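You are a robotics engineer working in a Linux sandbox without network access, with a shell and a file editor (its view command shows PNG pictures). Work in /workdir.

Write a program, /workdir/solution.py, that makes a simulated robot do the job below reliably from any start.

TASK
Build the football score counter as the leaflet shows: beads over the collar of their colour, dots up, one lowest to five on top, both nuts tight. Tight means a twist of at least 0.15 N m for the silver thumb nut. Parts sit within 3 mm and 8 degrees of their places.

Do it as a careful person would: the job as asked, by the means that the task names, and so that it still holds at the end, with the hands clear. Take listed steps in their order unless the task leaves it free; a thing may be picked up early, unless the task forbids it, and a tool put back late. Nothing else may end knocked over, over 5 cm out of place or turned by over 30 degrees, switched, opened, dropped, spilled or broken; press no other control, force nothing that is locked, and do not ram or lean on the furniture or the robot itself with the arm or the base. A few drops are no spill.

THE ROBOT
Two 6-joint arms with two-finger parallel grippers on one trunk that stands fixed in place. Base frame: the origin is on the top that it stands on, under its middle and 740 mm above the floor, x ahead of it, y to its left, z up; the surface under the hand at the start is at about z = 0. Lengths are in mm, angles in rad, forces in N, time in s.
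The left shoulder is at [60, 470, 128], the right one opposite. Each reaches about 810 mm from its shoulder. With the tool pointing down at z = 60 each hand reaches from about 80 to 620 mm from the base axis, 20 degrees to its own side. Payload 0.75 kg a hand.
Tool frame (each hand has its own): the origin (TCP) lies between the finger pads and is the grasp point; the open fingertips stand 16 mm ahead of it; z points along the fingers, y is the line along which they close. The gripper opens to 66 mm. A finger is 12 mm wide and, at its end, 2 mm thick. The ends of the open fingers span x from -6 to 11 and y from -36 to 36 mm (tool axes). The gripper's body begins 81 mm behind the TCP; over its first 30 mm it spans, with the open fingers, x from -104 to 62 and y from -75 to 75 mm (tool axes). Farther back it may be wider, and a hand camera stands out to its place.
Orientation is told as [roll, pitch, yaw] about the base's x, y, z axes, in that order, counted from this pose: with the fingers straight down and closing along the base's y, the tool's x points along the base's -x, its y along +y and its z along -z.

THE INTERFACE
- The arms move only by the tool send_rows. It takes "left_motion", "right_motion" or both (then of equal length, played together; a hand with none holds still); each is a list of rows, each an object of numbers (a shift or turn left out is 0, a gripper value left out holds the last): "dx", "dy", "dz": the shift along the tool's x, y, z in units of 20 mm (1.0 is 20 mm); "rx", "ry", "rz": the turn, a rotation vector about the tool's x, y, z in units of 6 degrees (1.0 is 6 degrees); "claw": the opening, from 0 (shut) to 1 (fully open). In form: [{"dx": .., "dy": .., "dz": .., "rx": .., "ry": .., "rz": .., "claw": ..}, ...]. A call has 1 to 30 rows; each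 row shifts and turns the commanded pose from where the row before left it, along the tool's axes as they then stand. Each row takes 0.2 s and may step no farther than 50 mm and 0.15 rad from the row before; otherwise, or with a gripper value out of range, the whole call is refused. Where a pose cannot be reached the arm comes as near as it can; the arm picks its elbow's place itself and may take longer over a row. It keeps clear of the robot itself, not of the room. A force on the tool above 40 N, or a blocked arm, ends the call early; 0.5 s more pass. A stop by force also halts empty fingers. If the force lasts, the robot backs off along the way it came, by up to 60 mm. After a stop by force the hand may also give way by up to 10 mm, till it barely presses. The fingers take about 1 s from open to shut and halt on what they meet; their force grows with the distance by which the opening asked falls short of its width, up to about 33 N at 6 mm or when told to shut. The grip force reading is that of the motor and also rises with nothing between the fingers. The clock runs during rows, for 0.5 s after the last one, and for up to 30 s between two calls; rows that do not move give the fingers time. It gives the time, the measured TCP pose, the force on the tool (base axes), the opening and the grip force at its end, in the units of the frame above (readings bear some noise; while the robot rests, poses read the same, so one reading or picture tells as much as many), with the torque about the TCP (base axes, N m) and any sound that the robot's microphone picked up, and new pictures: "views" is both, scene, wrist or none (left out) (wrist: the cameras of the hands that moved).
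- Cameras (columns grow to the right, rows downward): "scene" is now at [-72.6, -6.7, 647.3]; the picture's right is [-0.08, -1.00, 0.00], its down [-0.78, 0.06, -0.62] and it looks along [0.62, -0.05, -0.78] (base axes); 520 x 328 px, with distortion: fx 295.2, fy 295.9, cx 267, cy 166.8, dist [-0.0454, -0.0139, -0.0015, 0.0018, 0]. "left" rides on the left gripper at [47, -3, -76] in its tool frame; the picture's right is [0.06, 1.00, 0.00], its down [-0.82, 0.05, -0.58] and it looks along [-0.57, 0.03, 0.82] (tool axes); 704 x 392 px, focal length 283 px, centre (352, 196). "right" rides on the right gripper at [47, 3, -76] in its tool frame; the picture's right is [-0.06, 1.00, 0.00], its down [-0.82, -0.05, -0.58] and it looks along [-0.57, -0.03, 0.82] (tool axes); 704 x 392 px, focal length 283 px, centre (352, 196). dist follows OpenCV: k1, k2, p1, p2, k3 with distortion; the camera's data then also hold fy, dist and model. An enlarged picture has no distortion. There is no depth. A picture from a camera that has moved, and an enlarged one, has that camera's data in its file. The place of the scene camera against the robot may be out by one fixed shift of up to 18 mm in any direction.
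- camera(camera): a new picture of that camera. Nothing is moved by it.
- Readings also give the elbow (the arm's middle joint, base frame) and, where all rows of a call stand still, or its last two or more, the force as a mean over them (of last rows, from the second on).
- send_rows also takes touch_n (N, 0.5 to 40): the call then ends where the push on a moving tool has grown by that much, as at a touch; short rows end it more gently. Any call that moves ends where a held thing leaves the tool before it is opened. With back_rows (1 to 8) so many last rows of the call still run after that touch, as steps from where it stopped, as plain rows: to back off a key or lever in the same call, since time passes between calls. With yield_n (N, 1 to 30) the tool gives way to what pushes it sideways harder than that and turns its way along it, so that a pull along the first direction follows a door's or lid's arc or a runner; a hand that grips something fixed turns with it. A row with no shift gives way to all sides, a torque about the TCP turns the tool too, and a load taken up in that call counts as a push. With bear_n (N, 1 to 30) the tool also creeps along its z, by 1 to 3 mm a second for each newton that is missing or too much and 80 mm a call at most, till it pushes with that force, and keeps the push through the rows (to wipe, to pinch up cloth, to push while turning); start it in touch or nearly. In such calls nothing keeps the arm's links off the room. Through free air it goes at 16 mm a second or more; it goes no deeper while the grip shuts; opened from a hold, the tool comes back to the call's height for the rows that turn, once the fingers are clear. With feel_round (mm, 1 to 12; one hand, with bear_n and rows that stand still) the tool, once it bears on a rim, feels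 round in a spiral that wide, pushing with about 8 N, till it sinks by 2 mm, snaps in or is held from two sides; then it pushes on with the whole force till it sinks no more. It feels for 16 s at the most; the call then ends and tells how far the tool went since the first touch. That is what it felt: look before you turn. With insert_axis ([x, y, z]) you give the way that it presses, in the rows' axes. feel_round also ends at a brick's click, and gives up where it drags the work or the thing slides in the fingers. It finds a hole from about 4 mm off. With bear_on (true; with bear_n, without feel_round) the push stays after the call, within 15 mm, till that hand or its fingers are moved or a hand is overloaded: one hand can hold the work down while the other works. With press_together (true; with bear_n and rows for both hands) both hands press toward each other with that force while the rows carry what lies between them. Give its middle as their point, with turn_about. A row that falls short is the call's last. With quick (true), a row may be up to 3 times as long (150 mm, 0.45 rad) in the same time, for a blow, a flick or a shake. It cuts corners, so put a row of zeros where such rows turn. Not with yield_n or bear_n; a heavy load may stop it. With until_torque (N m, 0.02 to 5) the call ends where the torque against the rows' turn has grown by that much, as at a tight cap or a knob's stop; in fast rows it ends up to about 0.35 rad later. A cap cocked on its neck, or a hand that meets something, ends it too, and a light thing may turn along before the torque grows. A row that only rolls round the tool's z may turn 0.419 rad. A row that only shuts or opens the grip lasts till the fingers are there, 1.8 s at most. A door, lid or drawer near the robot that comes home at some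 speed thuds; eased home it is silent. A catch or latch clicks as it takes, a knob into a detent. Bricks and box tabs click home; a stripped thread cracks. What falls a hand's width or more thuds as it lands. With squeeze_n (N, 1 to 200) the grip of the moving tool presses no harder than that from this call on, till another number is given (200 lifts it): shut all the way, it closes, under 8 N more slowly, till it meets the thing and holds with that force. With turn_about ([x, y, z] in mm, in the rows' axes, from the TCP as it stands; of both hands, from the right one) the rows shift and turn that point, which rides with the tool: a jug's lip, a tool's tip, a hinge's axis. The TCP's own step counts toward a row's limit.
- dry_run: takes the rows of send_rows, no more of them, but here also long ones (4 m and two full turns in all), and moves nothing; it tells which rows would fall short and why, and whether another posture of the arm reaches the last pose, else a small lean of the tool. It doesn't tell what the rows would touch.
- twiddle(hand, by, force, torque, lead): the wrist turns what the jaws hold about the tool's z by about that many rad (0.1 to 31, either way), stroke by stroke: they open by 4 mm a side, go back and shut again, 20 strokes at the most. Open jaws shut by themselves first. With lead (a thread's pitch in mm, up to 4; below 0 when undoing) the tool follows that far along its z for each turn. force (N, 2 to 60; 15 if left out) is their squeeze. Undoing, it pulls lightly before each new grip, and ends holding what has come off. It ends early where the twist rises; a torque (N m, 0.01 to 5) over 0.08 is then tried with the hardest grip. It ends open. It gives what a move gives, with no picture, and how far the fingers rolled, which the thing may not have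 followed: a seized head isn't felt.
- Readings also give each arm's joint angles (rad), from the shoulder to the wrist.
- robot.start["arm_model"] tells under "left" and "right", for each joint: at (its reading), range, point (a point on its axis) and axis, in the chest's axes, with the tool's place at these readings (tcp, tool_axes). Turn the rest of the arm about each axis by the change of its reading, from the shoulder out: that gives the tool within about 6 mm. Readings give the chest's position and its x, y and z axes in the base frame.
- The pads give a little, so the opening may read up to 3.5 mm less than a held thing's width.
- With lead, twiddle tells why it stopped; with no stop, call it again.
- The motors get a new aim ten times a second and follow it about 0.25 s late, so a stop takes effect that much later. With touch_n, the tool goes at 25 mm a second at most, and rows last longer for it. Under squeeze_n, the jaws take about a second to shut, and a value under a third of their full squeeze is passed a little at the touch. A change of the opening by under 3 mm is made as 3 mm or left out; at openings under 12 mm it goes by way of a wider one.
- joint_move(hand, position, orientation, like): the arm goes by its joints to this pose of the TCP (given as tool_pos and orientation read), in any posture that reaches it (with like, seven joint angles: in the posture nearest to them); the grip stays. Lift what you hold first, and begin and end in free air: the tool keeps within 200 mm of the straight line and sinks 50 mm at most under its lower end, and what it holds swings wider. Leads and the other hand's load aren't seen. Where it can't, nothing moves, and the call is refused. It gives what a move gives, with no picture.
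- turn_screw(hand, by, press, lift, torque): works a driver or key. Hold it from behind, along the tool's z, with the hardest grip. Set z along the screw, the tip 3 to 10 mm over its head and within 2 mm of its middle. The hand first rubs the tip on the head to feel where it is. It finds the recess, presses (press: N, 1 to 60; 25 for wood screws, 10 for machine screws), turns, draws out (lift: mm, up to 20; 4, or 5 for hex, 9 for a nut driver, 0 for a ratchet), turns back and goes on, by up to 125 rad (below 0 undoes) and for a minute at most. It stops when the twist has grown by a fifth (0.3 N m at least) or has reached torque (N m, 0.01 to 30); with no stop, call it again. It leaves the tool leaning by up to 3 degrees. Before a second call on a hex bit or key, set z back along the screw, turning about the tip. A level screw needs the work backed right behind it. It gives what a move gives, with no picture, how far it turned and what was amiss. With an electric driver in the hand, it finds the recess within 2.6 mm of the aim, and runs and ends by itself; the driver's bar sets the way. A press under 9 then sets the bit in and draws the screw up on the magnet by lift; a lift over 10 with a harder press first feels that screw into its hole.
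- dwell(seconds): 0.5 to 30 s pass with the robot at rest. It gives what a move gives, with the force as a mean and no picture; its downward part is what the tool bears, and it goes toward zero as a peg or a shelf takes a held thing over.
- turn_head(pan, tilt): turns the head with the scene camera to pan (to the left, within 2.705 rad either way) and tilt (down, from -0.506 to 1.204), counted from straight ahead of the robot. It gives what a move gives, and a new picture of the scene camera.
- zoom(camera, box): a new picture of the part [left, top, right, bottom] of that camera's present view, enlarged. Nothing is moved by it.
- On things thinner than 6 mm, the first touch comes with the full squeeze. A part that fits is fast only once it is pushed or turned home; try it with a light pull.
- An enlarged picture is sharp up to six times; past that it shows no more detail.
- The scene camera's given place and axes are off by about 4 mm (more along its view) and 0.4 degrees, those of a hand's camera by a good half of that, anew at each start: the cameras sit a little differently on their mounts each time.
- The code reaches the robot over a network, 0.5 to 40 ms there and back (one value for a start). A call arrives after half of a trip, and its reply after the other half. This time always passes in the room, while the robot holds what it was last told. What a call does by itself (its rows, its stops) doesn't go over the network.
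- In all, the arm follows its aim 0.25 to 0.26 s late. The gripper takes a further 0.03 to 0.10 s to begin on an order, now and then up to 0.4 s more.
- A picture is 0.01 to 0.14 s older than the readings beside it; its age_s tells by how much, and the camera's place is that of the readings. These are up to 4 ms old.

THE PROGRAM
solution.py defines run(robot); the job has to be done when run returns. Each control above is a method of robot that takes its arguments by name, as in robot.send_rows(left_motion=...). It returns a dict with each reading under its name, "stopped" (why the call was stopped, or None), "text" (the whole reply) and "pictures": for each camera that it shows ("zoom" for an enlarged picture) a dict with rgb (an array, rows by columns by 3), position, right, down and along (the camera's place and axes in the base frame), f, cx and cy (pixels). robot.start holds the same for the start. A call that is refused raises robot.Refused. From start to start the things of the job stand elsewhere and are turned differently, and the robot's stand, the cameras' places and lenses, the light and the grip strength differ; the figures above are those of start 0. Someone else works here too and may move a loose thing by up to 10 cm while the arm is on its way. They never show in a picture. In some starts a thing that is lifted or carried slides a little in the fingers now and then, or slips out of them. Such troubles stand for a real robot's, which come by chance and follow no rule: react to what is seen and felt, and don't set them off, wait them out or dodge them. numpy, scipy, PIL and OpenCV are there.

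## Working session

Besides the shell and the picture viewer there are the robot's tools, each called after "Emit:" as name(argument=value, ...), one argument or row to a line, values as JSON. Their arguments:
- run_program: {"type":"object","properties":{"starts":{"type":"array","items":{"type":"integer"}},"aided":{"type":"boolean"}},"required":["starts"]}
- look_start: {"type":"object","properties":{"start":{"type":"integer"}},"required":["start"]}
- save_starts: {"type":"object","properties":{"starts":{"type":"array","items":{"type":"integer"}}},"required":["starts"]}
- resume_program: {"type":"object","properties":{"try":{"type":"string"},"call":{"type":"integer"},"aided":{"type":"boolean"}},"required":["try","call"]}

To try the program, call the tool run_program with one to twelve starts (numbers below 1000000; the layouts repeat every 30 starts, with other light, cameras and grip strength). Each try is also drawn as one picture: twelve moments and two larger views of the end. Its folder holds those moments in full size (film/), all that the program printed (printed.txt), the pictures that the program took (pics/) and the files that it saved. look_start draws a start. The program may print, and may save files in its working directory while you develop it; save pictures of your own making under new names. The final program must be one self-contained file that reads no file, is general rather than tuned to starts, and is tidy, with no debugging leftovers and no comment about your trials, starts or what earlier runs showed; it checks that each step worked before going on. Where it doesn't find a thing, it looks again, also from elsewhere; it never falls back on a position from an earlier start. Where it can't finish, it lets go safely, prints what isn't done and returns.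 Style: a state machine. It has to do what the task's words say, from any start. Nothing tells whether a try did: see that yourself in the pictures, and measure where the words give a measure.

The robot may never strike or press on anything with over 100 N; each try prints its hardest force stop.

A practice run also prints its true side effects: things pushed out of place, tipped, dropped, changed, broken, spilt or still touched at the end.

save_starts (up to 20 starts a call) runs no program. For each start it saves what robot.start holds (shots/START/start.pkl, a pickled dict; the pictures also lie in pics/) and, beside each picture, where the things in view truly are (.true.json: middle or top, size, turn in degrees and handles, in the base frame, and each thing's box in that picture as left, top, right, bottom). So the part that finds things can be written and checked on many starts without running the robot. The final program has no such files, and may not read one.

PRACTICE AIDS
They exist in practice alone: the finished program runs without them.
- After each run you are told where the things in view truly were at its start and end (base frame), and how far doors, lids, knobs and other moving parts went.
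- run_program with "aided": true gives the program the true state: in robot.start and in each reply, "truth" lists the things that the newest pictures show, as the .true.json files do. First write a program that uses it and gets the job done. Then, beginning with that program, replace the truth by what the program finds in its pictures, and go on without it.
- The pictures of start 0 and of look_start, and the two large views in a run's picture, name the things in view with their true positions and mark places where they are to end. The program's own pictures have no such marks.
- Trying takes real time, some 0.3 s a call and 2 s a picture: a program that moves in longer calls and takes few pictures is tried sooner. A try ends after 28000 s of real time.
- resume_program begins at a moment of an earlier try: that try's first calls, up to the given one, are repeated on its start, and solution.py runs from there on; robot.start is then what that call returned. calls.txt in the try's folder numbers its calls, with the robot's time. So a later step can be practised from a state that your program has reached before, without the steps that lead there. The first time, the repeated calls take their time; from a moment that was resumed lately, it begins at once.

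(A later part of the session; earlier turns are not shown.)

```bash
cd /workdir && cat src/d_arm.py src/e_room.py
```

```text
# ---------------------------------------------------------------- the arms

JOINTS = [0, 1, 3, 4, 5, 6]
FULL_OPENING = 66.0
# A joint hangs off its aim by SAG for each N m of load, and friction holds it back by TRAIL (rad).
SAG = np.array([0, 4.3, 1.5, 0, 0, 0]) / 1000
TRAIL, TRAIL_GROWTH = np.array([[2.5, 10, 7.5, 2.5, 3.5, 3.3], [0, 1.8, 0, 0, 0, 0]]) / 1000
RUN_UP = np.array([13, 52, 30, 18, 22, 18]) / 1000
# What the readings do not tell: joint offsets, give under load (rad per N m), the camera's mount.
OFFSETS, GIVE, MOUNT = slice(0, 6), slice(6, 12), slice(12, 18)
FAULTS_MEAN = np.r_[np.zeros(6), np.array([0, 0.15, 0.2, 0.5, 0.5, 0]) * RAD, np.zeros(6)]
FAULTS_SPREAD = np.r_[np.array([1, 1, 1, 2, 2, 2, 1e-3, 0.08, 0.1, 0.25, 0.25, 1e-3]) * RAD,
                      np.full(3, 2.5), np.full(3, 0.25 * RAD)]


class Trouble(Exception):
    """A step did not work out."""


def spin(axis, angles):
    """Rotations about the x, y or z axis (0, 1 or 2) for an array of angles."""
    i, j = (axis + 1) % 3, (axis + 2) % 3
    m = np.zeros(np.shape(angles) + (3, 3))
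    m[..., axis, axis] = 1
    m[..., i, i] = m[..., j, j] = np.cos(angles)
    m[..., j, i] = np.sin(angles)
    m[..., i, j] = -m[..., j, i]
    return m


class Linkage:
    """The kinematics of one arm; all methods take arrays of postures or poses."""

    def __init__(self, model, chest):
        point = np.array(model["point"]) + chest
        side = np.sign(model["axis"][0][2])
        self.signs = np.array([side, 1, 1, side, 1, side])
        self.shoulder, upper = point[1], point[3] - point[1]
        self.upper, self.fore = norm(upper), norm(point[5] - point[3])
        self.hand = norm(np.array(model["tcp"]) + chest - point[5])
        self.bend = np.arctan2(upper @ heading(side * model["at"][0]), upper[2]) - model["at"][1]
        self.limits = np.array(model["range"])[JOINTS].T + [[0.12], [-0.12]]
        self.limits[0, 2], self.limits[0, 4] = self.bend + 0.3, 0.25    # clear of the singular postures
        self.limits[:, 0] = -1.28, 1.28    # clear of the trunk

    def links(self, q):
        """Poses of the upper arm (at the shoulder), the forearm (at the elbow) and the tool."""
        q = np.moveaxis(np.asarray(q, float), -1, 0)
        frames = np.zeros((3,) + q.shape[1:] + (4, 4))
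        frames[..., 3, 3] = 1
        upper, fore, tool = frames
        swivel = spin(2, q[0])
        upper[..., :3, :3] = swivel @ spin(1, q[1] + self.bend)
        fore[..., :3, :3] = swivel @ spin(1, q[1] + q[2]) @ spin(2, q[3])
        tool[..., :3, :3] = fore[..., :3, :3] @ spin(1, q[4]) @ spin(2, q[5])
        upper[..., :3, 3] = self.shoulder
        fore[..., :3, 3] = self.shoulder + self.upper * upper[..., :3, 2]
        tool[..., :3, 3] = fore[..., :3, 3] + self.fore * fore[..., :3, 2] + self.hand * tool[..., :3, 2]
        return upper, fore, tool

    def tool(self, q):
        return self.links(q)[2]

    def posture(self, tools):
        """Joint angles with the elbow up; a pose out of reach comes out with the arm straight."""
        tools = np.asarray(tools, float)
        x, y, z = np.moveaxis(tools[..., :3, 3] - self.hand * tools[..., :3, 2] - self.shoulder, -1, 0)
        cos = (x * x + y * y + z * z - self.upper ** 2 - self.fore ** 2) / (2 * self.upper * self.fore)
        elbow = np.arccos(np.clip(cos, -1, 1))
        lean = np.arctan2(np.hypot(x, y), z) - np.arctan2(self.fore * np.sin(elbow),
                                                          self.upper + self.fore * np.cos(elbow))
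        swivel = np.arctan2(y, x)
        m = np.swapaxes(spin(2, swivel) @ spin(1, lean + elbow), -1, -2) @ tools[..., :3, :3]
        return np.stack([swivel, lean - self.bend, elbow + self.bend, np.arctan2(m[..., 1, 2], m[..., 0, 2]),
                         np.arccos(np.clip(m[..., 2, 2], -1, 1)), np.arctan2(m[..., 2, 1], -m[..., 2, 0])], -1)

    def allows(self, q, spare=0.0):
        return np.all((q >= self.limits[0] + spare) & (q <= self.limits[1] - spare), -1) & (np.abs(q[..., 3]) < 1.7)

    def loads(self, q):
        """Rough torques (N m) of the arm's weight about its joints."""
        upper, fore, tool = self.links(q)
        elbow = fore[..., :3, 3]
        wrist = elbow + self.fore * fore[..., :3, 2]
        hand = tool[..., :3, 3] - 10 * tool[..., :3, 0] - 120 * tool[..., :3, 2]

        def torque(axis, pivot, *masses):
            return sum((axis * np.cross(at - pivot, -0.00981 * kg * UP)).sum(-1) for kg, at in masses)

        outer = [(0.7, (elbow + wrist) / 2), (0.8, hand)]
        shoulder = torque(upper[..., :3, 1], self.shoulder, (0.8, (self.shoulder + elbow) / 2), *outer)
        return np.stack([0 * shoulder, shoulder, torque(upper[..., :3, 1], elbow, *outer),
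                         torque(fore[..., :3, 2], wrist, outer[1]), torque(fore[..., :3, 1], wrist, outer[1]),
                         0 * shoulder], -1)

    def jacobian(self, q, point):
        """Shift of a point of the tool, and turn of the tool, for a change of each joint."""
        here = self.tool(q) @ pose(None, point)
        return np.stack([gap(here, m @ pose(None, point)) for m in self.tool(q + 1e-5 * np.eye(6))], 1) / 1e-5


def shot_pose(shot):
    axes = np.stack([shot["right"], shot["down"], shot["along"]], 1)
    return pose(Rotation.from_matrix(axes).as_matrix(), shot["position"])


class Arm:
    """One arm. Postures and poses are true ones, that is, corrected by the faults found so far."""

    def __init__(self, robot, name, readings):
        self.robot, self.name, self.readings = robot, name, readings
        self.linkage = Linkage(robot.start["arm_model"][name], np.round(robot.start["chest position"]))
        self.faults = FAULTS_MEAN.copy()
        self.aim = self.read_tool()
        self.lens = inv(self.aim) @ shot_pose(robot.start["pictures"][name])
        self.synced = False
        self.pulling = np.zeros(6)    # the way each joint was last drawn
        self.part, self.hold = None, None    # what it holds, and that part's pose in the tool's frame

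    def read(self, what):
        return self.readings[f"{self.name}_{what}"]

    def read_tool(self):
        return pose(Rotation.from_euler("xyz", self.read("orientation")).as_matrix() @ TOOL_DOWN,
                    self.read("tool_pos"))

    def bending(self, q, faults=None):
        faults = self.faults if faults is None else faults
        return faults[OFFSETS] + faults[GIVE] * self.linkage.loads(q)

    def true_posture(self, read_tool, faults=None):
        q = self.linkage.posture(read_tool)
        return q + self.bending(q, faults)

    def as_read(self, q):
        return q - self.bending(q - self.bending(q))

    def mount(self, faults=None):
        """The camera's pose in the tool's frame."""
        return nudged(self.lens, (self.faults if faults is None else faults)[MOUNT])

    @property
    def posture(self):
        return self.true_posture(self.read_tool())

    @property
    def tool(self):
        return self.linkage.tool(self.posture)

    @property
    def opening(self):
        return float(self.read("opening"))

    def note(self, reply):
        odd = {k: v for k, v in reply.items() if k not in self.robot.start and v and 'allow' not in k and 'mean' not in k}  # DEV
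        if odd or reply["stopped"]: print("REPLY", reply["time_s"], self.name, reply["stopped"], odd)  # DEV
        self.readings.update({key: value for key, value in reply.items() if key != "pictures"})
        return reply

    def step_to(self, aim):
        """A short move by the joints. It is more exact than rows, and leaves the aim known."""
        self.aim = self.linkage.tool(aim)
        turn = Rotation.from_matrix(self.aim[:3, :3] @ TOOL_DOWN).as_euler("xyz")
        reply = self.robot.joint_move(hand=self.name, position=self.aim[:3, 3].tolist(), orientation=turn.tolist())
        self.synced = not self.note(reply)["stopped"]

    def sync(self):
        """Makes the aim known again after a stop, without moving the arm."""
        if not self.synced:
            self.pulling = np.zeros(6)
            self.step_to(self.lead(self.linkage.posture(self.read_tool()), 0))

    def lead(self, q, way):
        """The aim that draws each joint to q (as read) in the given way; a way of 0 just holds it."""
        loads = self.linkage.loads(q)
        return q - SAG * loads + way * (TRAIL + TRAIL_GROWTH * np.abs(loads))

    def rows_for(self, aims):
        tools = np.concatenate([[self.aim], self.linkage.tool(aims)])
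        steps = [inv(a) @ b for a, b in zip(tools, tools[1:])]
        return [dict(zip(("dx", "dy", "dz", "rx", "ry", "rz"),
                         np.r_[step[:3, 3] / 20, rotvec(step[:3, :3]) / (6 * RAD)].tolist())) for step in steps]

    def accepts(self, path):
        """Whether the robot would follow these postures; only a much folded arm needs asking."""
        path = np.asarray(path)
        if path[:, 2].max() < 2.3:
            return True
        picks = np.linspace(0, len(path) - 1, min(len(path), 30)).round().astype(int)
        rows = self.rows_for(self.lead(self.as_read(path[picks]), 0))
        return "short" not in self.robot.dry_run(**{f"{self.name}_motion": rows})["text"]

    def send(self, aims, claw=None, **options):
        """Sends the motors through these aims. Tells why it stopped early, if it did."""
        for first in range(0, len(aims), 30):
            part = aims[first:first + 30]
            rows = self.rows_for(part)
            if claw is not None:
                rows[0]["claw"] = float(np.clip(claw / FULL_OPENING, 0, 1))
            reply = self.note(self.robot.send_rows(**{f"{self.name}_motion": rows}, **options))
            self.aim = self.linkage.tool(part[-1])
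            if reply["stopped"] or "short by" in reply["text"]:
                self.synced = False
                return reply["stopped"] or "it fell short"
        return None

    def follow(self, path, **options):
        """Goes through these postures, one a row, leading each joint by as much as it trails."""
        self.sync()
        path = self.as_read(np.asarray(path))
        at, ways = self.linkage.posture(self.read_tool()), []
        for q in path:
            moving = np.abs(q - at) > 0.001
            self.pulling = np.where(moving, np.sign(q - at), self.pulling)
            at = np.where(moving, q, at)
            ways.append(0.8 * self.pulling)
        return self.send(self.lead(path, np.array(ways)), **options)

    def glide(self, goal, speed=60.0, **options):
        """Moves the tool straight to a pose (mm/s)."""
        return self.follow(self.linkage.posture(straight(self.tool, goal, speed)), **options)

    def settle(self, goal, point=(0, 0, 0), aside=0.5, height=1.0, tries=5):
        """Brings a point of the tool to where the pose `goal` has it. Each try comes from above with
        a run-up of all joints, so that friction acts alike and the last miss can be made up for."""
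        tip, wanted = pose(None, point), self.linkage.posture(goal)
        way = np.array([1, 1, 1, -1, -1, 1])
        aim = self.lead(self.as_read(wanted), way)
        for attempt in range(tries + 1):
            miss = gap(self.tool @ tip, goal @ tip)
            done = norm(miss[:2]) < aside and abs(miss[2]) < height and norm(miss[3:]) < 0.9 * RAD
            if done or attempt == tries:
                TRIES.append(attempt if done else 99)  # DEV
                return done
            if attempt:
                gain = np.repeat([1.0 if attempt == 1 else 0.7, 0.3], 3)
                aim = aim + np.linalg.solve(self.linkage.jacobian(wanted, point), gain * miss)
            self.step_to(aim - way * RUN_UP)
            self.step_to(aim)
            self.pulling = way

    def grip(self, opening, **options):
        """Sets the fingers (mm), and waits for them."""
        self.sync()
        rows = [{"claw": float(np.clip(opening / FULL_OPENING, 0, 1))}, {}]
        reply = self.note(self.robot.send_rows(**{f"{self.name}_motion": rows}, **options))
        self.synced = not reply["stopped"]

    def look(self, at=None, span=None):
        """A picture of the hand's camera; with `at` and `span`, enlarged round these mm of the room."""
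        if at is None:
            shot = self.robot.camera(camera=self.name)["pictures"][self.name]
        else:
            seen = apply(inv(self.tool @ self.mount()), at)
            box = zoom_box(self.robot.start["pictures"][self.name], seen, span)
            shot = self.robot.zoom(camera=self.name, box=box)["pictures"]["zoom"]
        picture = Picture(shot)
        picture.read_tool = picture.pose @ inv(self.lens)
        picture.tool = self.linkage.tool(self.true_posture(picture.read_tool))
        picture.pose = picture.tool @ self.mount()
        self.cover(picture)
        return picture

    def cover(self, picture, part=False):
        """Marks what the fingers, or else the part between them, hide in a picture of the hand's camera."""
        fingers = [finger_points(self.opening, 80, 2.0) * [1, side, 1] for side in (-1, 1)]
        for body in [apply(self.hold, 1.1 * self.part.points())] if part else fingers:
            picture.hide(apply(inv(self.mount()), body), picture.f / 140)


def zoom_box(shot, seen, span):
    """The part of a camera's view that shows `span` mm from top to bottom round a point of its frame."""
    size = np.array(shot["rgb"].shape[1::-1], float)
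    depth = max(seen[2], 1.0)
    box = size * np.clip(shot["f"] * span / depth / size[1], 1 / 6, 1)
    corner = np.clip(shot["f"] * seen[:2] / depth + [shot["cx"], shot["cy"]] - box / 2, 0, size - box)
    return [float(value) for value in np.r_[corner, corner + box]]


def finger_points(opening, pitch, grow=0.0):
    """Points on the finger at the tool's +y side, a wedge that grows toward its root."""
    points = []
    for share in np.linspace(0, 1, int(78 / pitch) + 2):
        wide, thick = 6 + 22 * share + grow, 2.5 + 20 * share + grow
        points += [(x, opening / 2 + y, 16 + grow - 78 * share)
                   for x in np.linspace(-wide, wide, int(2 * wide / pitch) + 2) for y in (-grow, thick)]
    return np.array(points)


def straight(start, goal, speed):
    """Poses for the rows of a straight move that slows down toward its end."""
    step = gap(start, goal)
    rows = int(np.ceil(max(norm(step[:3]) / speed, norm(step[3:]) / 0.4) * 5 * 1.3)) + 1
    return np.array([nudged(start, share * step) for share in eased(rows)])


def eased(rows):
    """Shares of the way for so many rows, with short steps at both ends."""
    middle = np.arange(rows) + 0.5
    steps = np.minimum(np.minimum(middle / 1.5, (rows - middle) / 2.5), 1)
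    return np.cumsum(steps) / steps.sum()


TRIES = []  # DEV

# ---------------------------------------------------------------- obstacles and routes

# The hand behind its fingers, as boxes in the tool's frame: rail, its two ends, camera, motor, wrist.
HAND_BOXES = np.array([[(-30, -76, -110), (28, 76, -81)], [(-30, -76, -81), (28, -16, -64)],
                       [(-30, 16, -81), (28, 76, -64)], [(25, -15, -100), (64, 15, -68)],
                       [(-128, -26, -155), (-25, 26, -98)], [(-35, -40, -230), (35, 40, -110)]], float)
LINK_RADIUS = 45.0
FAR = 30.0    # clearances are not told beyond this


class Block:
    """A box, or a cylinder along its own z, that the hands keep clear of."""

    def __init__(self, where, half, barrel=False):
        self.pose, self.half, self.barrel = where, np.asarray(half, float), barrel
        self.extent = np.abs(where[:3, :3]) @ self.half

    def distance(self, points):
        local = np.abs((points - self.pose[:3, 3]) @ self.pose[:3, :3])
        if self.barrel:
            beyond = np.stack([np.hypot(local[:, 0], local[:, 1]), local[:, 2]], 1) - self.half[1:]
        else:
            beyond = local - self.half
        return np.linalg.norm(beyond.clip(0), axis=1) + beyond.max(1).clip(max=0)


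def box_between(frame, low, high):
    return Block(frame @ pose(None, np.add(low, high) / 2), np.subtract(high, low) / 2)


def post(place, radius, low, high):
    return Block(pose(None, [place[0], place[1], (low + high) / 2]), [radius, radius, (high - low) / 2], True)


def box_points(low, high, pitch):
    """Points on the faces of a box."""
    grid = np.array(list(itertools.product(*[np.linspace(a, b, int((b - a) / pitch) + 2) for a, b in zip(low, high)])))
    return grid[np.any(np.isclose(grid, low) | np.isclose(grid, high), 1)]


@functools.lru_cache(64)
def hand_points(opening, pitch):
    finger = finger_points(opening, pitch * 0.7)
    return np.concatenate([finger, finger * [1, -1, 1]] + [box_points(*box, pitch) for box in HAND_BOXES])


def arm_blocks(arm):
    upper, fore, tool = arm.linkage.links(arm.posture)
    links = [Block(frame @ pose(None, [0, 0, length / 2]), [LINK_RADIUS, LINK_RADIUS, length / 2 + 30], True)
             for frame, length in ((upper, arm.linkage.upper), (fore, arm.linkage.fore))]
    fingers = [box_between(tool, (-w, -arm.opening / 2 - t, z - 26), (w, arm.opening / 2 + t, z))
               for w, t, z in ((13, 9, 16), (21, 16, -10), (28, 23, -36))]
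    return links + fingers + [box_between(tool, *box) for box in HAND_BOXES]


def clearance(arm, postures, blocks, opening=None, pitch=9, floor=0.0, laden=True):
    """For each posture, how near the hand, what it holds and the forearm come to the blocks or the table."""
    _, fore, tool = arm.linkage.links(np.reshape(postures, (-1, 6)))
    local = hand_points(round(arm.opening if opening is None else opening), pitch)
    if arm.part and laden:
        local = np.concatenate([local, apply(arm.hold, arm.part.points())])
    hand = (local @ np.swapaxes(tool[:, :3, :3], 1, 2) + tool[:, None, :3, 3]).astype(np.float32)
    along = np.linspace(0, arm.linkage.fore, 11)[:, None] * fore[:, None, :3, 2] + fore[:, None, :3, 3]
    nearest = np.minimum(hand[..., 2].min(1) - floor, FAR)
    for points, radius in ((hand, 0.0), (along, LINK_RADIUS)):
        low, high = points.min(1) - FAR - radius, points.max(1) + FAR + radius
        for block in blocks:
            middle = block.pose[:3, 3]
            rows = np.flatnonzero(np.all((middle + block.extent > low) & (middle - block.extent < high), 1))
            some = points[rows]
            near = np.all(np.abs(some - middle) < block.extent + FAR + radius, -1)
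            if near.any():
                np.minimum.at(nearest, rows[np.nonzero(near)[0]], block.distance(some[near]) - radius)
    return nearest


def stride(arm, a, b):
    """Roughly the way (mm) that the tool goes between two postures, and the angle that it turns by."""
    tools = arm.linkage.tool(np.linspace(a, b, 7))
    turns = Rotation.from_matrix(np.swapaxes(tools[:-1, :3, :3], 1, 2) @ tools[1:, :3, :3]).magnitude()
    return 6 * np.linalg.norm(np.diff(tools[:, :3, 3], axis=0), axis=1).max(), 6 * turns.max()


def find_route(arm, goal, blocks, margin, opening=None):
    """Postures between which the arm can go straight by its joints, from its own to `goal`."""
    ends = np.array([arm.posture, goal])
    end_tools = arm.linkage.tool(ends)
    end_room = clearance(arm, ends, blocks, opening, 16)

    def free(a, b):
        way, turn = stride(arm, a, b)
        postures = np.linspace(a, b, int((way + 130 * turn) / 14) + 2)
        off = np.linalg.norm(arm.linkage.tool(postures)[:, None, :3, 3] - end_tools[:, :3, 3], axis=2)
        needed = np.minimum(margin, (end_room - 2 - 0.15 * np.abs(end_room) + 0.15 * off).min(1))
        return all(np.all(clearance(arm, postures[k::4], blocks, opening, 16) >= needed[k::4])
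                   for k in (2, 0, 1, 3) if k < len(postures))

    def length(a, b):
        return np.linalg.norm((a - b) * [450, 400, 300, 200, 200, 120], axis=-1)

    if free(*ends):
        return [goal]
    dice = np.random.default_rng(0)
    for scatter in (15, 50, 110):
        stops = []
        for end, other, tool in zip(ends, ends[::-1], end_tools):
            inward = unit((arm.linkage.shoulder - tool[:3, 3]) * [1, 1, 0])
            shifts = [UP * rise + inward * back + dice.normal(0, scatter, 3) * [1, 1, 0.3]
                      for rise in (30, 70, 120, 170, 220) for back in (0, 0, 40, 90, 160)]
            tried = arm.linkage.posture([shifted(tool, shift) for shift in shifts])
            tried[:, 2] = tried[:, 2].clip(arm.linkage.limits[0, 2] + 0.05)
            tried[:, 3:] += dice.uniform(0, scatter / 110, (len(tried), 1)) * (other - tried)[:, 3:]
            tried = tried[arm.linkage.allows(tried) & (clearance(arm, tried, blocks, opening, 16) >= margin)]
            stops.append([end] + [q for q in tried if free(end, q)])
        pairs = sorted(itertools.product(*stops), key=lambda p: length(ends[0], p[0]) + length(*p) + length(p[1], goal))
        for a, b in pairs[1:120]:
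            if free(a, b):
                return [q for q in (a, b) if min(length(q, ends)) > 0] + [goal]
    raise Trouble(f"the {arm.name} arm finds no free way")


def plan_path(arm, goal, blocks, margin=20.0, opening=None):
    """The postures, one a row, that take the arm to `goal` along a free route."""
    path = [arm.posture]
    for stop in find_route(arm, goal, blocks, margin, opening):
        way, turn = stride(arm, path[-1], stop)
        rows = int(max(way / 36, turn / 0.115, np.abs(stop - path[-1]).max() / 0.16) + 3)
        path += list(path[-1] + eased(rows)[:, None] * (stop - path[-1]))
    return path[1:]


def travel(arm, goal, blocks, margin=20.0, opening=None, then=()):
    """Takes the arm to a posture, if the robot accepts the way there and on to the postures `then`."""
    arm.sync()
    path = plan_path(arm, goal, blocks, margin, opening)
    if not arm.accepts(path + list(then)):
        raise Trouble(f"the {arm.name} arm would meet the robot's body")
    stopped = arm.follow(path, claw=opening)
    if stopped:
        raise Trouble(f"the {arm.name} arm was stopped on its way: {stopped}")
```

```bash
cd /workdir && cat src/f_foot.py src/g_parts.py src/h_plans.py
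```

```text
# ---------------------------------------------------------------- finding the foot, calibrating on it


def colour_mask(picture, colour):
    _, a, b = np.moveaxis(picture.lab, -1, 0)
    return (a > 20) & (a > 0.9 * b) if colour == "red" else b < -12


def blobs(mask, least):
    """Centres and areas of the patches of a mask that have at least so many pixels."""
    count, _, stats, centres = cv2.connectedComponentsWithStats(mask.astype(np.uint8))
    return [(centres[k], stats[k, 4]) for k in range(1, count) if stats[k, 4] >= least]


def standing(x, y, yaw):
    return pose(spin(2, yaw), [x, y, 0])


def yaw_of(where):
    return float(np.arctan2(where[1, 0], where[0, 0]))


def fit_foot(picture, guess, leeway, stacks=(0, 0), barred=False):
    """Fits the foot's base, seeks the rods' ends from there, and fits the whole."""
    whole = functools.partial(foot_shape, stacks=stacks, barred=barred)
    pixel = picture.f / 283
    base = fit_shape(picture, functools.partial(whole, tips=False), guess, leeway, [8 * pixel, 4 * pixel, 3])
    doubt = np.linalg.inv(base.information / 16 + np.diag(np.asarray(leeway, float) ** -2))
    ends = whole(apply(inv(base.pose), picture.pose[:3, 3]))
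    high = (ends.points[:, 2] > 100) & picture.shows(picture.project(apply(base.pose, ends.points)))
    if high.sum() < 10:
        return base
    ends.points, ends.tangents = ends.points[high], ends.tangents[high]
    poses, off, pitch = spread_poses(base.pose, doubt, picture, ends.points, 1.5 * pixel)
    best = poses[np.argmax(score_poses(picture, ends, poses, max(1, round(pitch / 2))) - 0.005 * off ** 2)]
    return fit_shape(picture, whole, guess, leeway, [3 * pixel, 2 * pixel, 3], best)


def aim_at_collars(picture, guess):
    """The guess of the foot, swung round the camera onto the likeliest pair of red and blue patches."""
    red, blue = (picture.project(apply(guess, rod + UP * COLLAR_TOP)) for rod in RODS.values())
    least = 0.04 * norm(red - blue) ** 2
    pairs = itertools.product(*[[centre for centre, _ in blobs(colour_mask(picture, c), least)] for c in RODS])
    pair = min(pairs, key=lambda p: norm(p[0] - red) + norm(p[1] - blue) + 3 * norm(p[0] - p[1] - red + blue),
               default=(red, blue))
    turn = swing(picture.ray((red + blue) / 2), picture.ray((pair[0] + pair[1]) / 2))
    return pose(turn @ guess[:3, :3], picture.pose[:3, 3] + turn @ (guess[:3, 3] - picture.pose[:3, 3]))


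class Sighting:
    """The foot as one picture of a hand's camera showed it."""

    def __init__(self, arm, picture, fit):
        self.arm, self.read_tool = arm, picture.read_tool
        self.seen = inv(picture.pose) @ fit.pose
        lever = np.eye(6)
        lever[:3, 3:] = np.cross(np.eye(3), fit.pose[:3, 3] - picture.pose[:3, 3]).T
        noise = np.linalg.inv(fit.information) + lever @ np.diag(np.repeat([0.25, 0.07 * RAD], 3) ** 2) @ lever.T
        self.weight = np.linalg.inv(np.linalg.cholesky(noise))

    def miss(self, faults, foot):
        tool = self.arm.linkage.tool(self.arm.true_posture(self.read_tool, faults))
        return self.weight @ gap(tool @ self.arm.mount(faults) @ self.seen, foot)


def solve_faults(arms, sightings, foot):
    """Finds the arms' faults and the foot's pose from the sightings. Tells how far each one is off."""
    place = np.r_[foot[:2, 3], yaw_of(foot)]

    def unpack(values):
        faults = FAULTS_MEAN + FAULTS_SPREAD * values[3:].reshape(len(arms), -1)
        return dict(zip(arms, faults)), standing(*(place + values[:3] * [15, 15, 0.03]))

    def misses(values):
        faults, where = unpack(values)
        each = np.array([s.miss(faults[s.arm], where) for s in sightings])
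        return each / (1 + (each ** 2).mean(1, keepdims=True) / 9) ** 0.25

    first = np.r_[0, 0, 0, np.concatenate([(arm.faults - FAULTS_MEAN) / FAULTS_SPREAD for arm in arms])]
    result = least_squares(lambda values: np.r_[misses(values).ravel(), values], first, max_nfev=12, ftol=1e-4)
    faults, where = unpack(result.x)
    for arm in arms:
        arm.faults = faults[arm]
    DOUBT[:] = [np.sqrt(np.diag(np.linalg.inv(result.jac.T @ result.jac)))[3:].reshape(len(arms), -1) * FAULTS_SPREAD]  # DEV
    return where, np.sqrt((misses(result.x) ** 2).mean(1))


def view_postures(arm, target, blocks, distances, room=FAR):
    """Free postures that show a point between the fingers, from many sides."""
    outward = np.arctan2(*(target - arm.linkage.shoulder)[1::-1])
    in_tool = swing(unit(arm.lens[:3, :3] @ [0, -0.27, 1]), UP)
    tools = []
    for lean, aside, roll, distance in itertools.product((10, 25, 40, 60), (-40, -20, 0, 20, 40),
                                                         range(-120, 121, 30), distances):
        sight = spin(2, outward) @ spin(0, aside * RAD) @ spin(1, -lean * RAD) @ TOOL_DOWN
        turn = sight @ spin(2, roll * RAD) @ in_tool
        tools.append(pose(turn, target - distance * sight[:, 2] - turn @ arm.lens[:3, 3]))
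    postures = arm.linkage.posture(tools)
    postures = postures[arm.linkage.allows(postures, 0.05) & (postures[:, 2] < 2.3) & (np.abs(postures[:, 5]) < 2)]
    return postures[clearance(arm, postures, blocks, FULL_OPENING, 16) >= room]


def varied(postures, count):
    """So many of the postures, as unlike as can be, in an order that is quick to go through."""
    scaled = postures * [1, 1.5, 1.5, 1.5, 1.5, 0.8]
    picks = [np.argmin(postures[:, 5])]
    while len(picks) < min(count, len(postures)):
        picks.append(np.argmax(np.linalg.norm(scaled[:, None] - scaled[picks], axis=2).min(1)))
    order = min(itertools.permutations(picks), key=lambda p: np.abs(np.diff(postures[list(p)], axis=0)).max(1).sum())
    return postures[list(order)]


DOUBT = []  # DEV

# ---------------------------------------------------------------- finding the loose parts


def directions(count):
    """Unit vectors spread evenly over the sphere, the first one straight up."""
    z = np.linspace(1, -1, count)
    a = np.arange(count) * np.pi * (3 - 5 ** 0.5)
    return np.stack([np.sqrt(1 - z * z) * np.cos(a), np.sqrt(1 - z * z) * np.sin(a), z], 1)


def turns_near(turn, cone, count=160):
    """The orientation `turn`, leant every way by up to `cone`."""
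    return [turn @ swing(UP, axis) for axis in directions(count) if axis[2] >= np.cos(cone) - 1e-9]


def seek(picture, shape, centre, turns, reach, pitch, keep):
    """The few poses whose edges match the picture best, among these orientations and shifts across the view."""
    sight = centre - picture.pose[:3, 3]
    steps = np.arange(-(reach // pitch), reach // pitch + 1) * pitch
    shifts = np.array([(u, v, 0) for u in steps for v in steps if np.hypot(u, v) <= reach]) @ swing(UP, sight).T
    blur = max(1, round(0.6 * pitch * picture.f / norm(sight)))
    poses, found = np.tile(np.eye(4), (len(shifts), 1, 1)), []
    poses[:, :3, 3] = centre + shifts
    for turn in turns:
        poses[:, :3, :3] = turn
        scores = score_poses(picture, shape(-sight @ turn), poses, blur)
        found.append((scores.max(), poses[scores.argmax()].copy()))
    return [where for _, where in sorted(found, key=lambda f: -f[0])[:keep]]


def read_dots(picture, where):
    """For one to five dots: how well the bead's face agrees, and the turn at which the first dot lies."""
    out = around(120)
    ring = np.array([radius * out + BEAD_HEIGHT / 2 * UP for radius in DOT_RING + np.array([-1.2, 0, 1.2])])
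    pixels = picture.project(apply(where, ring))
    light, a, b = np.moveaxis(picture.sample(pixels), -1, 0)
    shown = picture.shows(pixels).all(0)
    white = ndimage.white_tophat((light - np.hypot(a, b)).mean(0), 17, mode="wrap")
    white = np.clip(white / max(0.8 * white.max(), 20), 0, 1)
    angles = np.arctan2(out[:, 1], out[:, 0])
    agreement, turns = [], []
    for dots in range(1, 6):
        apart = np.abs((angles - angles[:, None] + np.pi / dots) % (2 * np.pi / dots) - np.pi / dots)
        pattern = np.clip((0.25 - apart) / 0.15 + 0.5, 0, 1) * shown
        match = 2 * pattern @ white / ((pattern ** 2).sum(1) + (white ** 2) @ shown + 1e-6)
        agreement.append(match.max())
        turns.append(angles[match.argmax()])
    return np.array(agreement), np.array(turns)


class Part:
    """A loose part. Its kind is "red" or "blue" (a bead), "nut" or "bar"."""

    def __init__(self, kind, where, dots=0):
        self.kind, self.pose, self.dots = kind, where, dots
        self.round = kind != "bar"
        self.half = {"bar": BAR_HALF, "nut": np.array([NUT_RADIUS, NUT_RADIUS, NUT_HEIGHT / 2])}.get(
            kind, np.array([BEAD_RADIUS, BEAD_RADIUS, BEAD_HEIGHT / 2]))
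        self.width = 2 * self.half[1]

    def __str__(self):
        return {"bar": "the end bar", "nut": "a thumb nut"}.get(self.kind, f"the {self.kind} bead {self.dots}")

    @property
    def centre(self):
        return self.pose[:3, 3]

    def block(self):
        return Block(self.pose, self.half, self.round)

    def points(self):
        """Points on its surface, in its own frame."""
        if not self.round:
            return box_points(-self.half, self.half, 8)
        rings = [(NUT_RADIUS, self.half[2]), (NUT_RADIUS, NUT_NECK), (BOSS_RADIUS, -self.half[2])]
        rings = rings if self.kind == "nut" else [(BEAD_RADIUS - 0.5, z * self.half[2]) for z in (-1, 1)]
        return np.concatenate([radius * around(16) + level * UP for radius, level in rings])

    def shape(self, eye):
        if self.kind in RODS:
            return bead_shape(eye, self.kind)
        return nut_shape(eye) if self.round else bar_shape(eye)

    def locate(self, picture, guess, reach, cone):
        """Fits the part in a picture, within `reach` mm and a turn by `cone` of a guessed pose."""
        scale = picture.f / norm(guess[:3, 3] - picture.pose[:3, 3])
        turns = turns_near(guess[:3, :3], cone)
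        if not self.round:
            yaws = np.arange(-min(cone, 90 * RAD), min(cone, 90 * RAD) + 1e-6, 5 * RAD)
            turns = [turn @ spin(2, yaw) for yaw in yaws for turn in turns_near(guess[:3, :3], min(cone, 0.6), 60)]
        leeway, near = [8, 8, 8, 0.3, 0.3, 0.3], max(3.0, 0.5 * scale)
        pitch = max(1.0 if self.round else 2.0, reach / 16)
        fits = [fit_shape(picture, self.shape, start, leeway, [max(2 * pitch * scale, 4), max(scale, 3), near])
                for start in seek(picture, self.shape, guess[:3, 3], turns, reach, pitch, 6)]
        fit = max(fits, key=Fit.quality)
        if self.kind in RODS:
            agreement, angles = read_dots(picture, fit.pose)
            count = int(agreement.argmax()) + 1
            dots = count if agreement.max() > 0.7 else 0
            fit = fit_shape(picture, functools.partial(bead_shape, colour=self.kind, dots=dots),
                            fit.pose @ pose(spin(2, angles[count - 1])), leeway, [2 * near, near, 3])
            fit.dots = read_dots(picture, fit.pose)[0]
        elif self.round and scale > 4:
            fit = max((fit_shape(picture, functools.partial(nut_shape, ribs=True), fit.pose @ pose(spin(2, a * RAD)),
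                                 leeway, [1.5 * near, 3, 3]) for a in np.arange(0, 15, 3.75)), key=Fit.quality)
        elif not self.round:
            fit = fit_shape(picture, self.shape, fit.pose, leeway, [3])
        return fit

# ---------------------------------------------------------------- the room, and plans for the hands

HOVER, LIFT = 55.0, 45.0
SPARE = 14.0    # by so much the fingers open wider than a part


class Room:
    """What is known of the table: the counter as far as it is built, the loose parts and all else."""

    def __init__(self, arms):
        self.arms, self.foot = arms, None
        self.stacks, self.barred, self.nuts = dict.fromkeys(RODS, 0), False, []
        self.parts, self.boards, self.others = [], [], []
        self.body = [post((0, 0), 60, 0, 700)] + [post(arm.linkage.shoulder, radius, 0, height) for arm in arms
                                                  for radius, height in ((70, 170), (120, 22))]

    def rod(self, colour, height=0.0):
        return apply(self.foot, RODS[colour] + UP * height)

    def pile(self, colour):
        return PILE_BASE + self.stacks[colour] * BEAD_HEIGHT

    def counter(self):
        blocks = [box_between(self.foot, np.r_[-FOOT_HALF, 0], np.r_[FOOT_HALF, COLLAR_TOP])]
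        for colour in RODS:
            blocks += [post(self.rod(colour), ROD_RADIUS, 0, ROD_TOP), post(self.rod(colour), BEAD_RADIUS, 0, self.pile(colour))]
        if self.barred:
            blocks.append(Block(self.foot @ pose(None, UP * (SHOULDER + BAR_HALF[2])), BAR_HALF))
        top = SHOULDER + 2 * BAR_HALF[2]
        return blocks + [post(self.rod(colour), NUT_RADIUS, top, top + NUT_HEIGHT) for colour in self.nuts]

    def things(self, arm, but=None):
        """All that an arm keeps clear of, except for the boards and the part `but`."""
        other = [block for a in self.arms if a is not arm for block in arm_blocks(a)]
        return self.body + other + self.others + self.counter() + [p.block() for p in self.parts if p is not but]

    def blocks(self, arm, but=None):
        return self.things(arm, but) + self.boards


def plain_hold(part, lean, depth):
    """The part's pose between the fingers, with the tool leant about the line along which they close."""
    turn = spin(1, lean) @ TOOL_DOWN
    waist = UP * (NUT_HEIGHT / 2 + NUT_NECK) / 2 * (part.kind == "nut")
    return pose(turn, UP * depth - turn @ waist)


def round_about(part, where, hold, count=24):
    """The tool's poses that have the part at `where`, whichever way it is turned about its axis."""
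    count = count if part.round else 2
    spins = np.tile(np.eye(4), (count, 1, 1))
    spins[:, :3, :3] = spin(2, np.arange(count) * 2 * np.pi / count)
    return where @ spins @ inv(hold)


def moved(tools, by):
    tools = np.array(tools)
    tools[..., :3, 3] += by
    return tools


def strain(arm, postures):
    """A cost of postures that grows near the joints' limits and the singular postures."""
    spare = np.minimum(postures - arm.linkage.limits[0], arm.linkage.limits[1] - postures)
    return (12 * (0.35 - spare).clip(0)).sum(-1) + 0.6 * np.abs(postures[..., 3]) + 0.5 * np.abs(postures[..., 5])


def grasp_costs(room, arm, part, tools):
    """The cost of taking a part with the tool at each of these poses; infinite where it cannot be done."""
    stages = np.stack([moved(tools, -back * tools[:, :3, 2]) for back in (0, 12, 30, HOVER)] + [moved(tools, LIFT * UP)], 1)
    postures = arm.linkage.posture(stages)
    costs = np.where(arm.linkage.allows(postures, 0.02).all(1), strain(arm, postures[:, 0]), np.inf)
    for blocks, floor, used, least, ample in ((room.boards, 0.0, 1, 1.5, 4), (room.things(arm, part), -FAR, 5, 3, 14)):
        rows = np.flatnonzero(np.isfinite(costs))
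        if len(rows):
            free = clearance(arm, postures[rows, :used], blocks, part.width + SPARE, floor=floor, laden=False)
            free = free.reshape(len(rows), -1).min(1)
            costs[rows] += np.where(free < least, np.inf, (ample - free).clip(0))
    return costs


def seat(room, part, colour, bottom):
    """The pose of a part that is on its rod, or for the bar on both, with its underside at this height."""
    return room.foot @ pose(None, (RODS[colour] if part.round else 0) + UP * (bottom + part.half[2]))


def fitting_costs(room, arm, part, colour, hold):
    """The tool's poses that have a held part just over its rod, their costs, and how low its underside can go."""
    tools = round_about(part, seat(room, part, colour, ROD_TOP), hold)
    end = {"bar": SHOULDER, "nut": SHOULDER + 2 * BAR_HALF[2]}.get(part.kind, room.pile(colour))
    levels = np.r_[ROD_TOP + 14, np.linspace(ROD_TOP, end, int((ROD_TOP - end) / 6) + 2)]
    postures = arm.linkage.posture(np.stack([moved(tools, UP * (level - ROD_TOP)) for level in levels], 1))
    fine = np.logical_and.accumulate(arm.linkage.allows(postures, 0.02), 1)
    room_left = np.zeros(fine.shape)
    if fine.any():
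        room_left[fine] = clearance(arm, postures[fine], room.things(arm, part), part.width + 8, laden=False)
    reached = np.logical_and.accumulate(room_left >= 3.5, 1).sum(1)
    lowest = levels[(reached - 1).clip(0)]
    needed = max(end, SHOULDER - 2 * BEAD_HEIGHT) + 1e-6
    costs = strain(arm, postures[:, 1]) + 0.3 * (lowest - end) + 0.5 * (15 - room_left[:, :2].min(1)).clip(0)
    return tools, np.where(lowest <= needed, costs, np.inf), lowest


def sight_postures(room, arm, colours, near):
    """Postures close to `near`, the best first, from which the camera sees the ends of these rods past the hand."""
    start = arm.linkage.tool(near)
    tip = np.mean([room.rod(colour, ROD_TOP) for colour in colours], 0)
    ahead, side = unit(start[:3, 0] * [1, 1, 0]), unit(start[:3, 1] * [1, 1, 0])
    tools = [moved(pose(rot(lean * RAD * side), tip) @ pose(None, -tip) @ start, -back * ahead + aside * side + rise * UP)
             for lean in (-20, 0, 20) for back in (0, 15, 30, 45, 65) for aside in (-45, -25, 0, 25, 45) for rise in (12, 30, 55)]
    postures = arm.linkage.posture(tools)
    postures = postures[arm.linkage.allows(postures, 0.02)]
    picture = Picture(arm.robot.start["pictures"][arm.name])
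    arm.cover(picture)
    if arm.part:
        arm.cover(picture, part=True)
    marks = np.array([[room.rod(colour, z) + 6 * out for z in (SHOULDER - 10, SHOULDER, ROD_TOP) for out in around(6)]
                      for colour in colours])
    corners = apply(room.foot, [(x, y, FOOT_HEIGHT) for x in (-55, 0, 55) for y in (-38, 38)])
    costs = []
    for q, tool in zip(postures, arm.linkage.tool(postures)):
        picture.pose = tool @ arm.mount()
        ends = picture.shows(picture.project(marks), 12).mean(1)
        costs.append(6 * norm(q - near) - 10 * ends.max() - 4 * ends.mean() - 1.5 * picture.shows(picture.project(corners)).mean())
    postures = postures[np.argsort(costs)[:30]]
    return postures[clearance(arm, postures, room.blocks(arm)) >= 8] if len(postures) else postures
```

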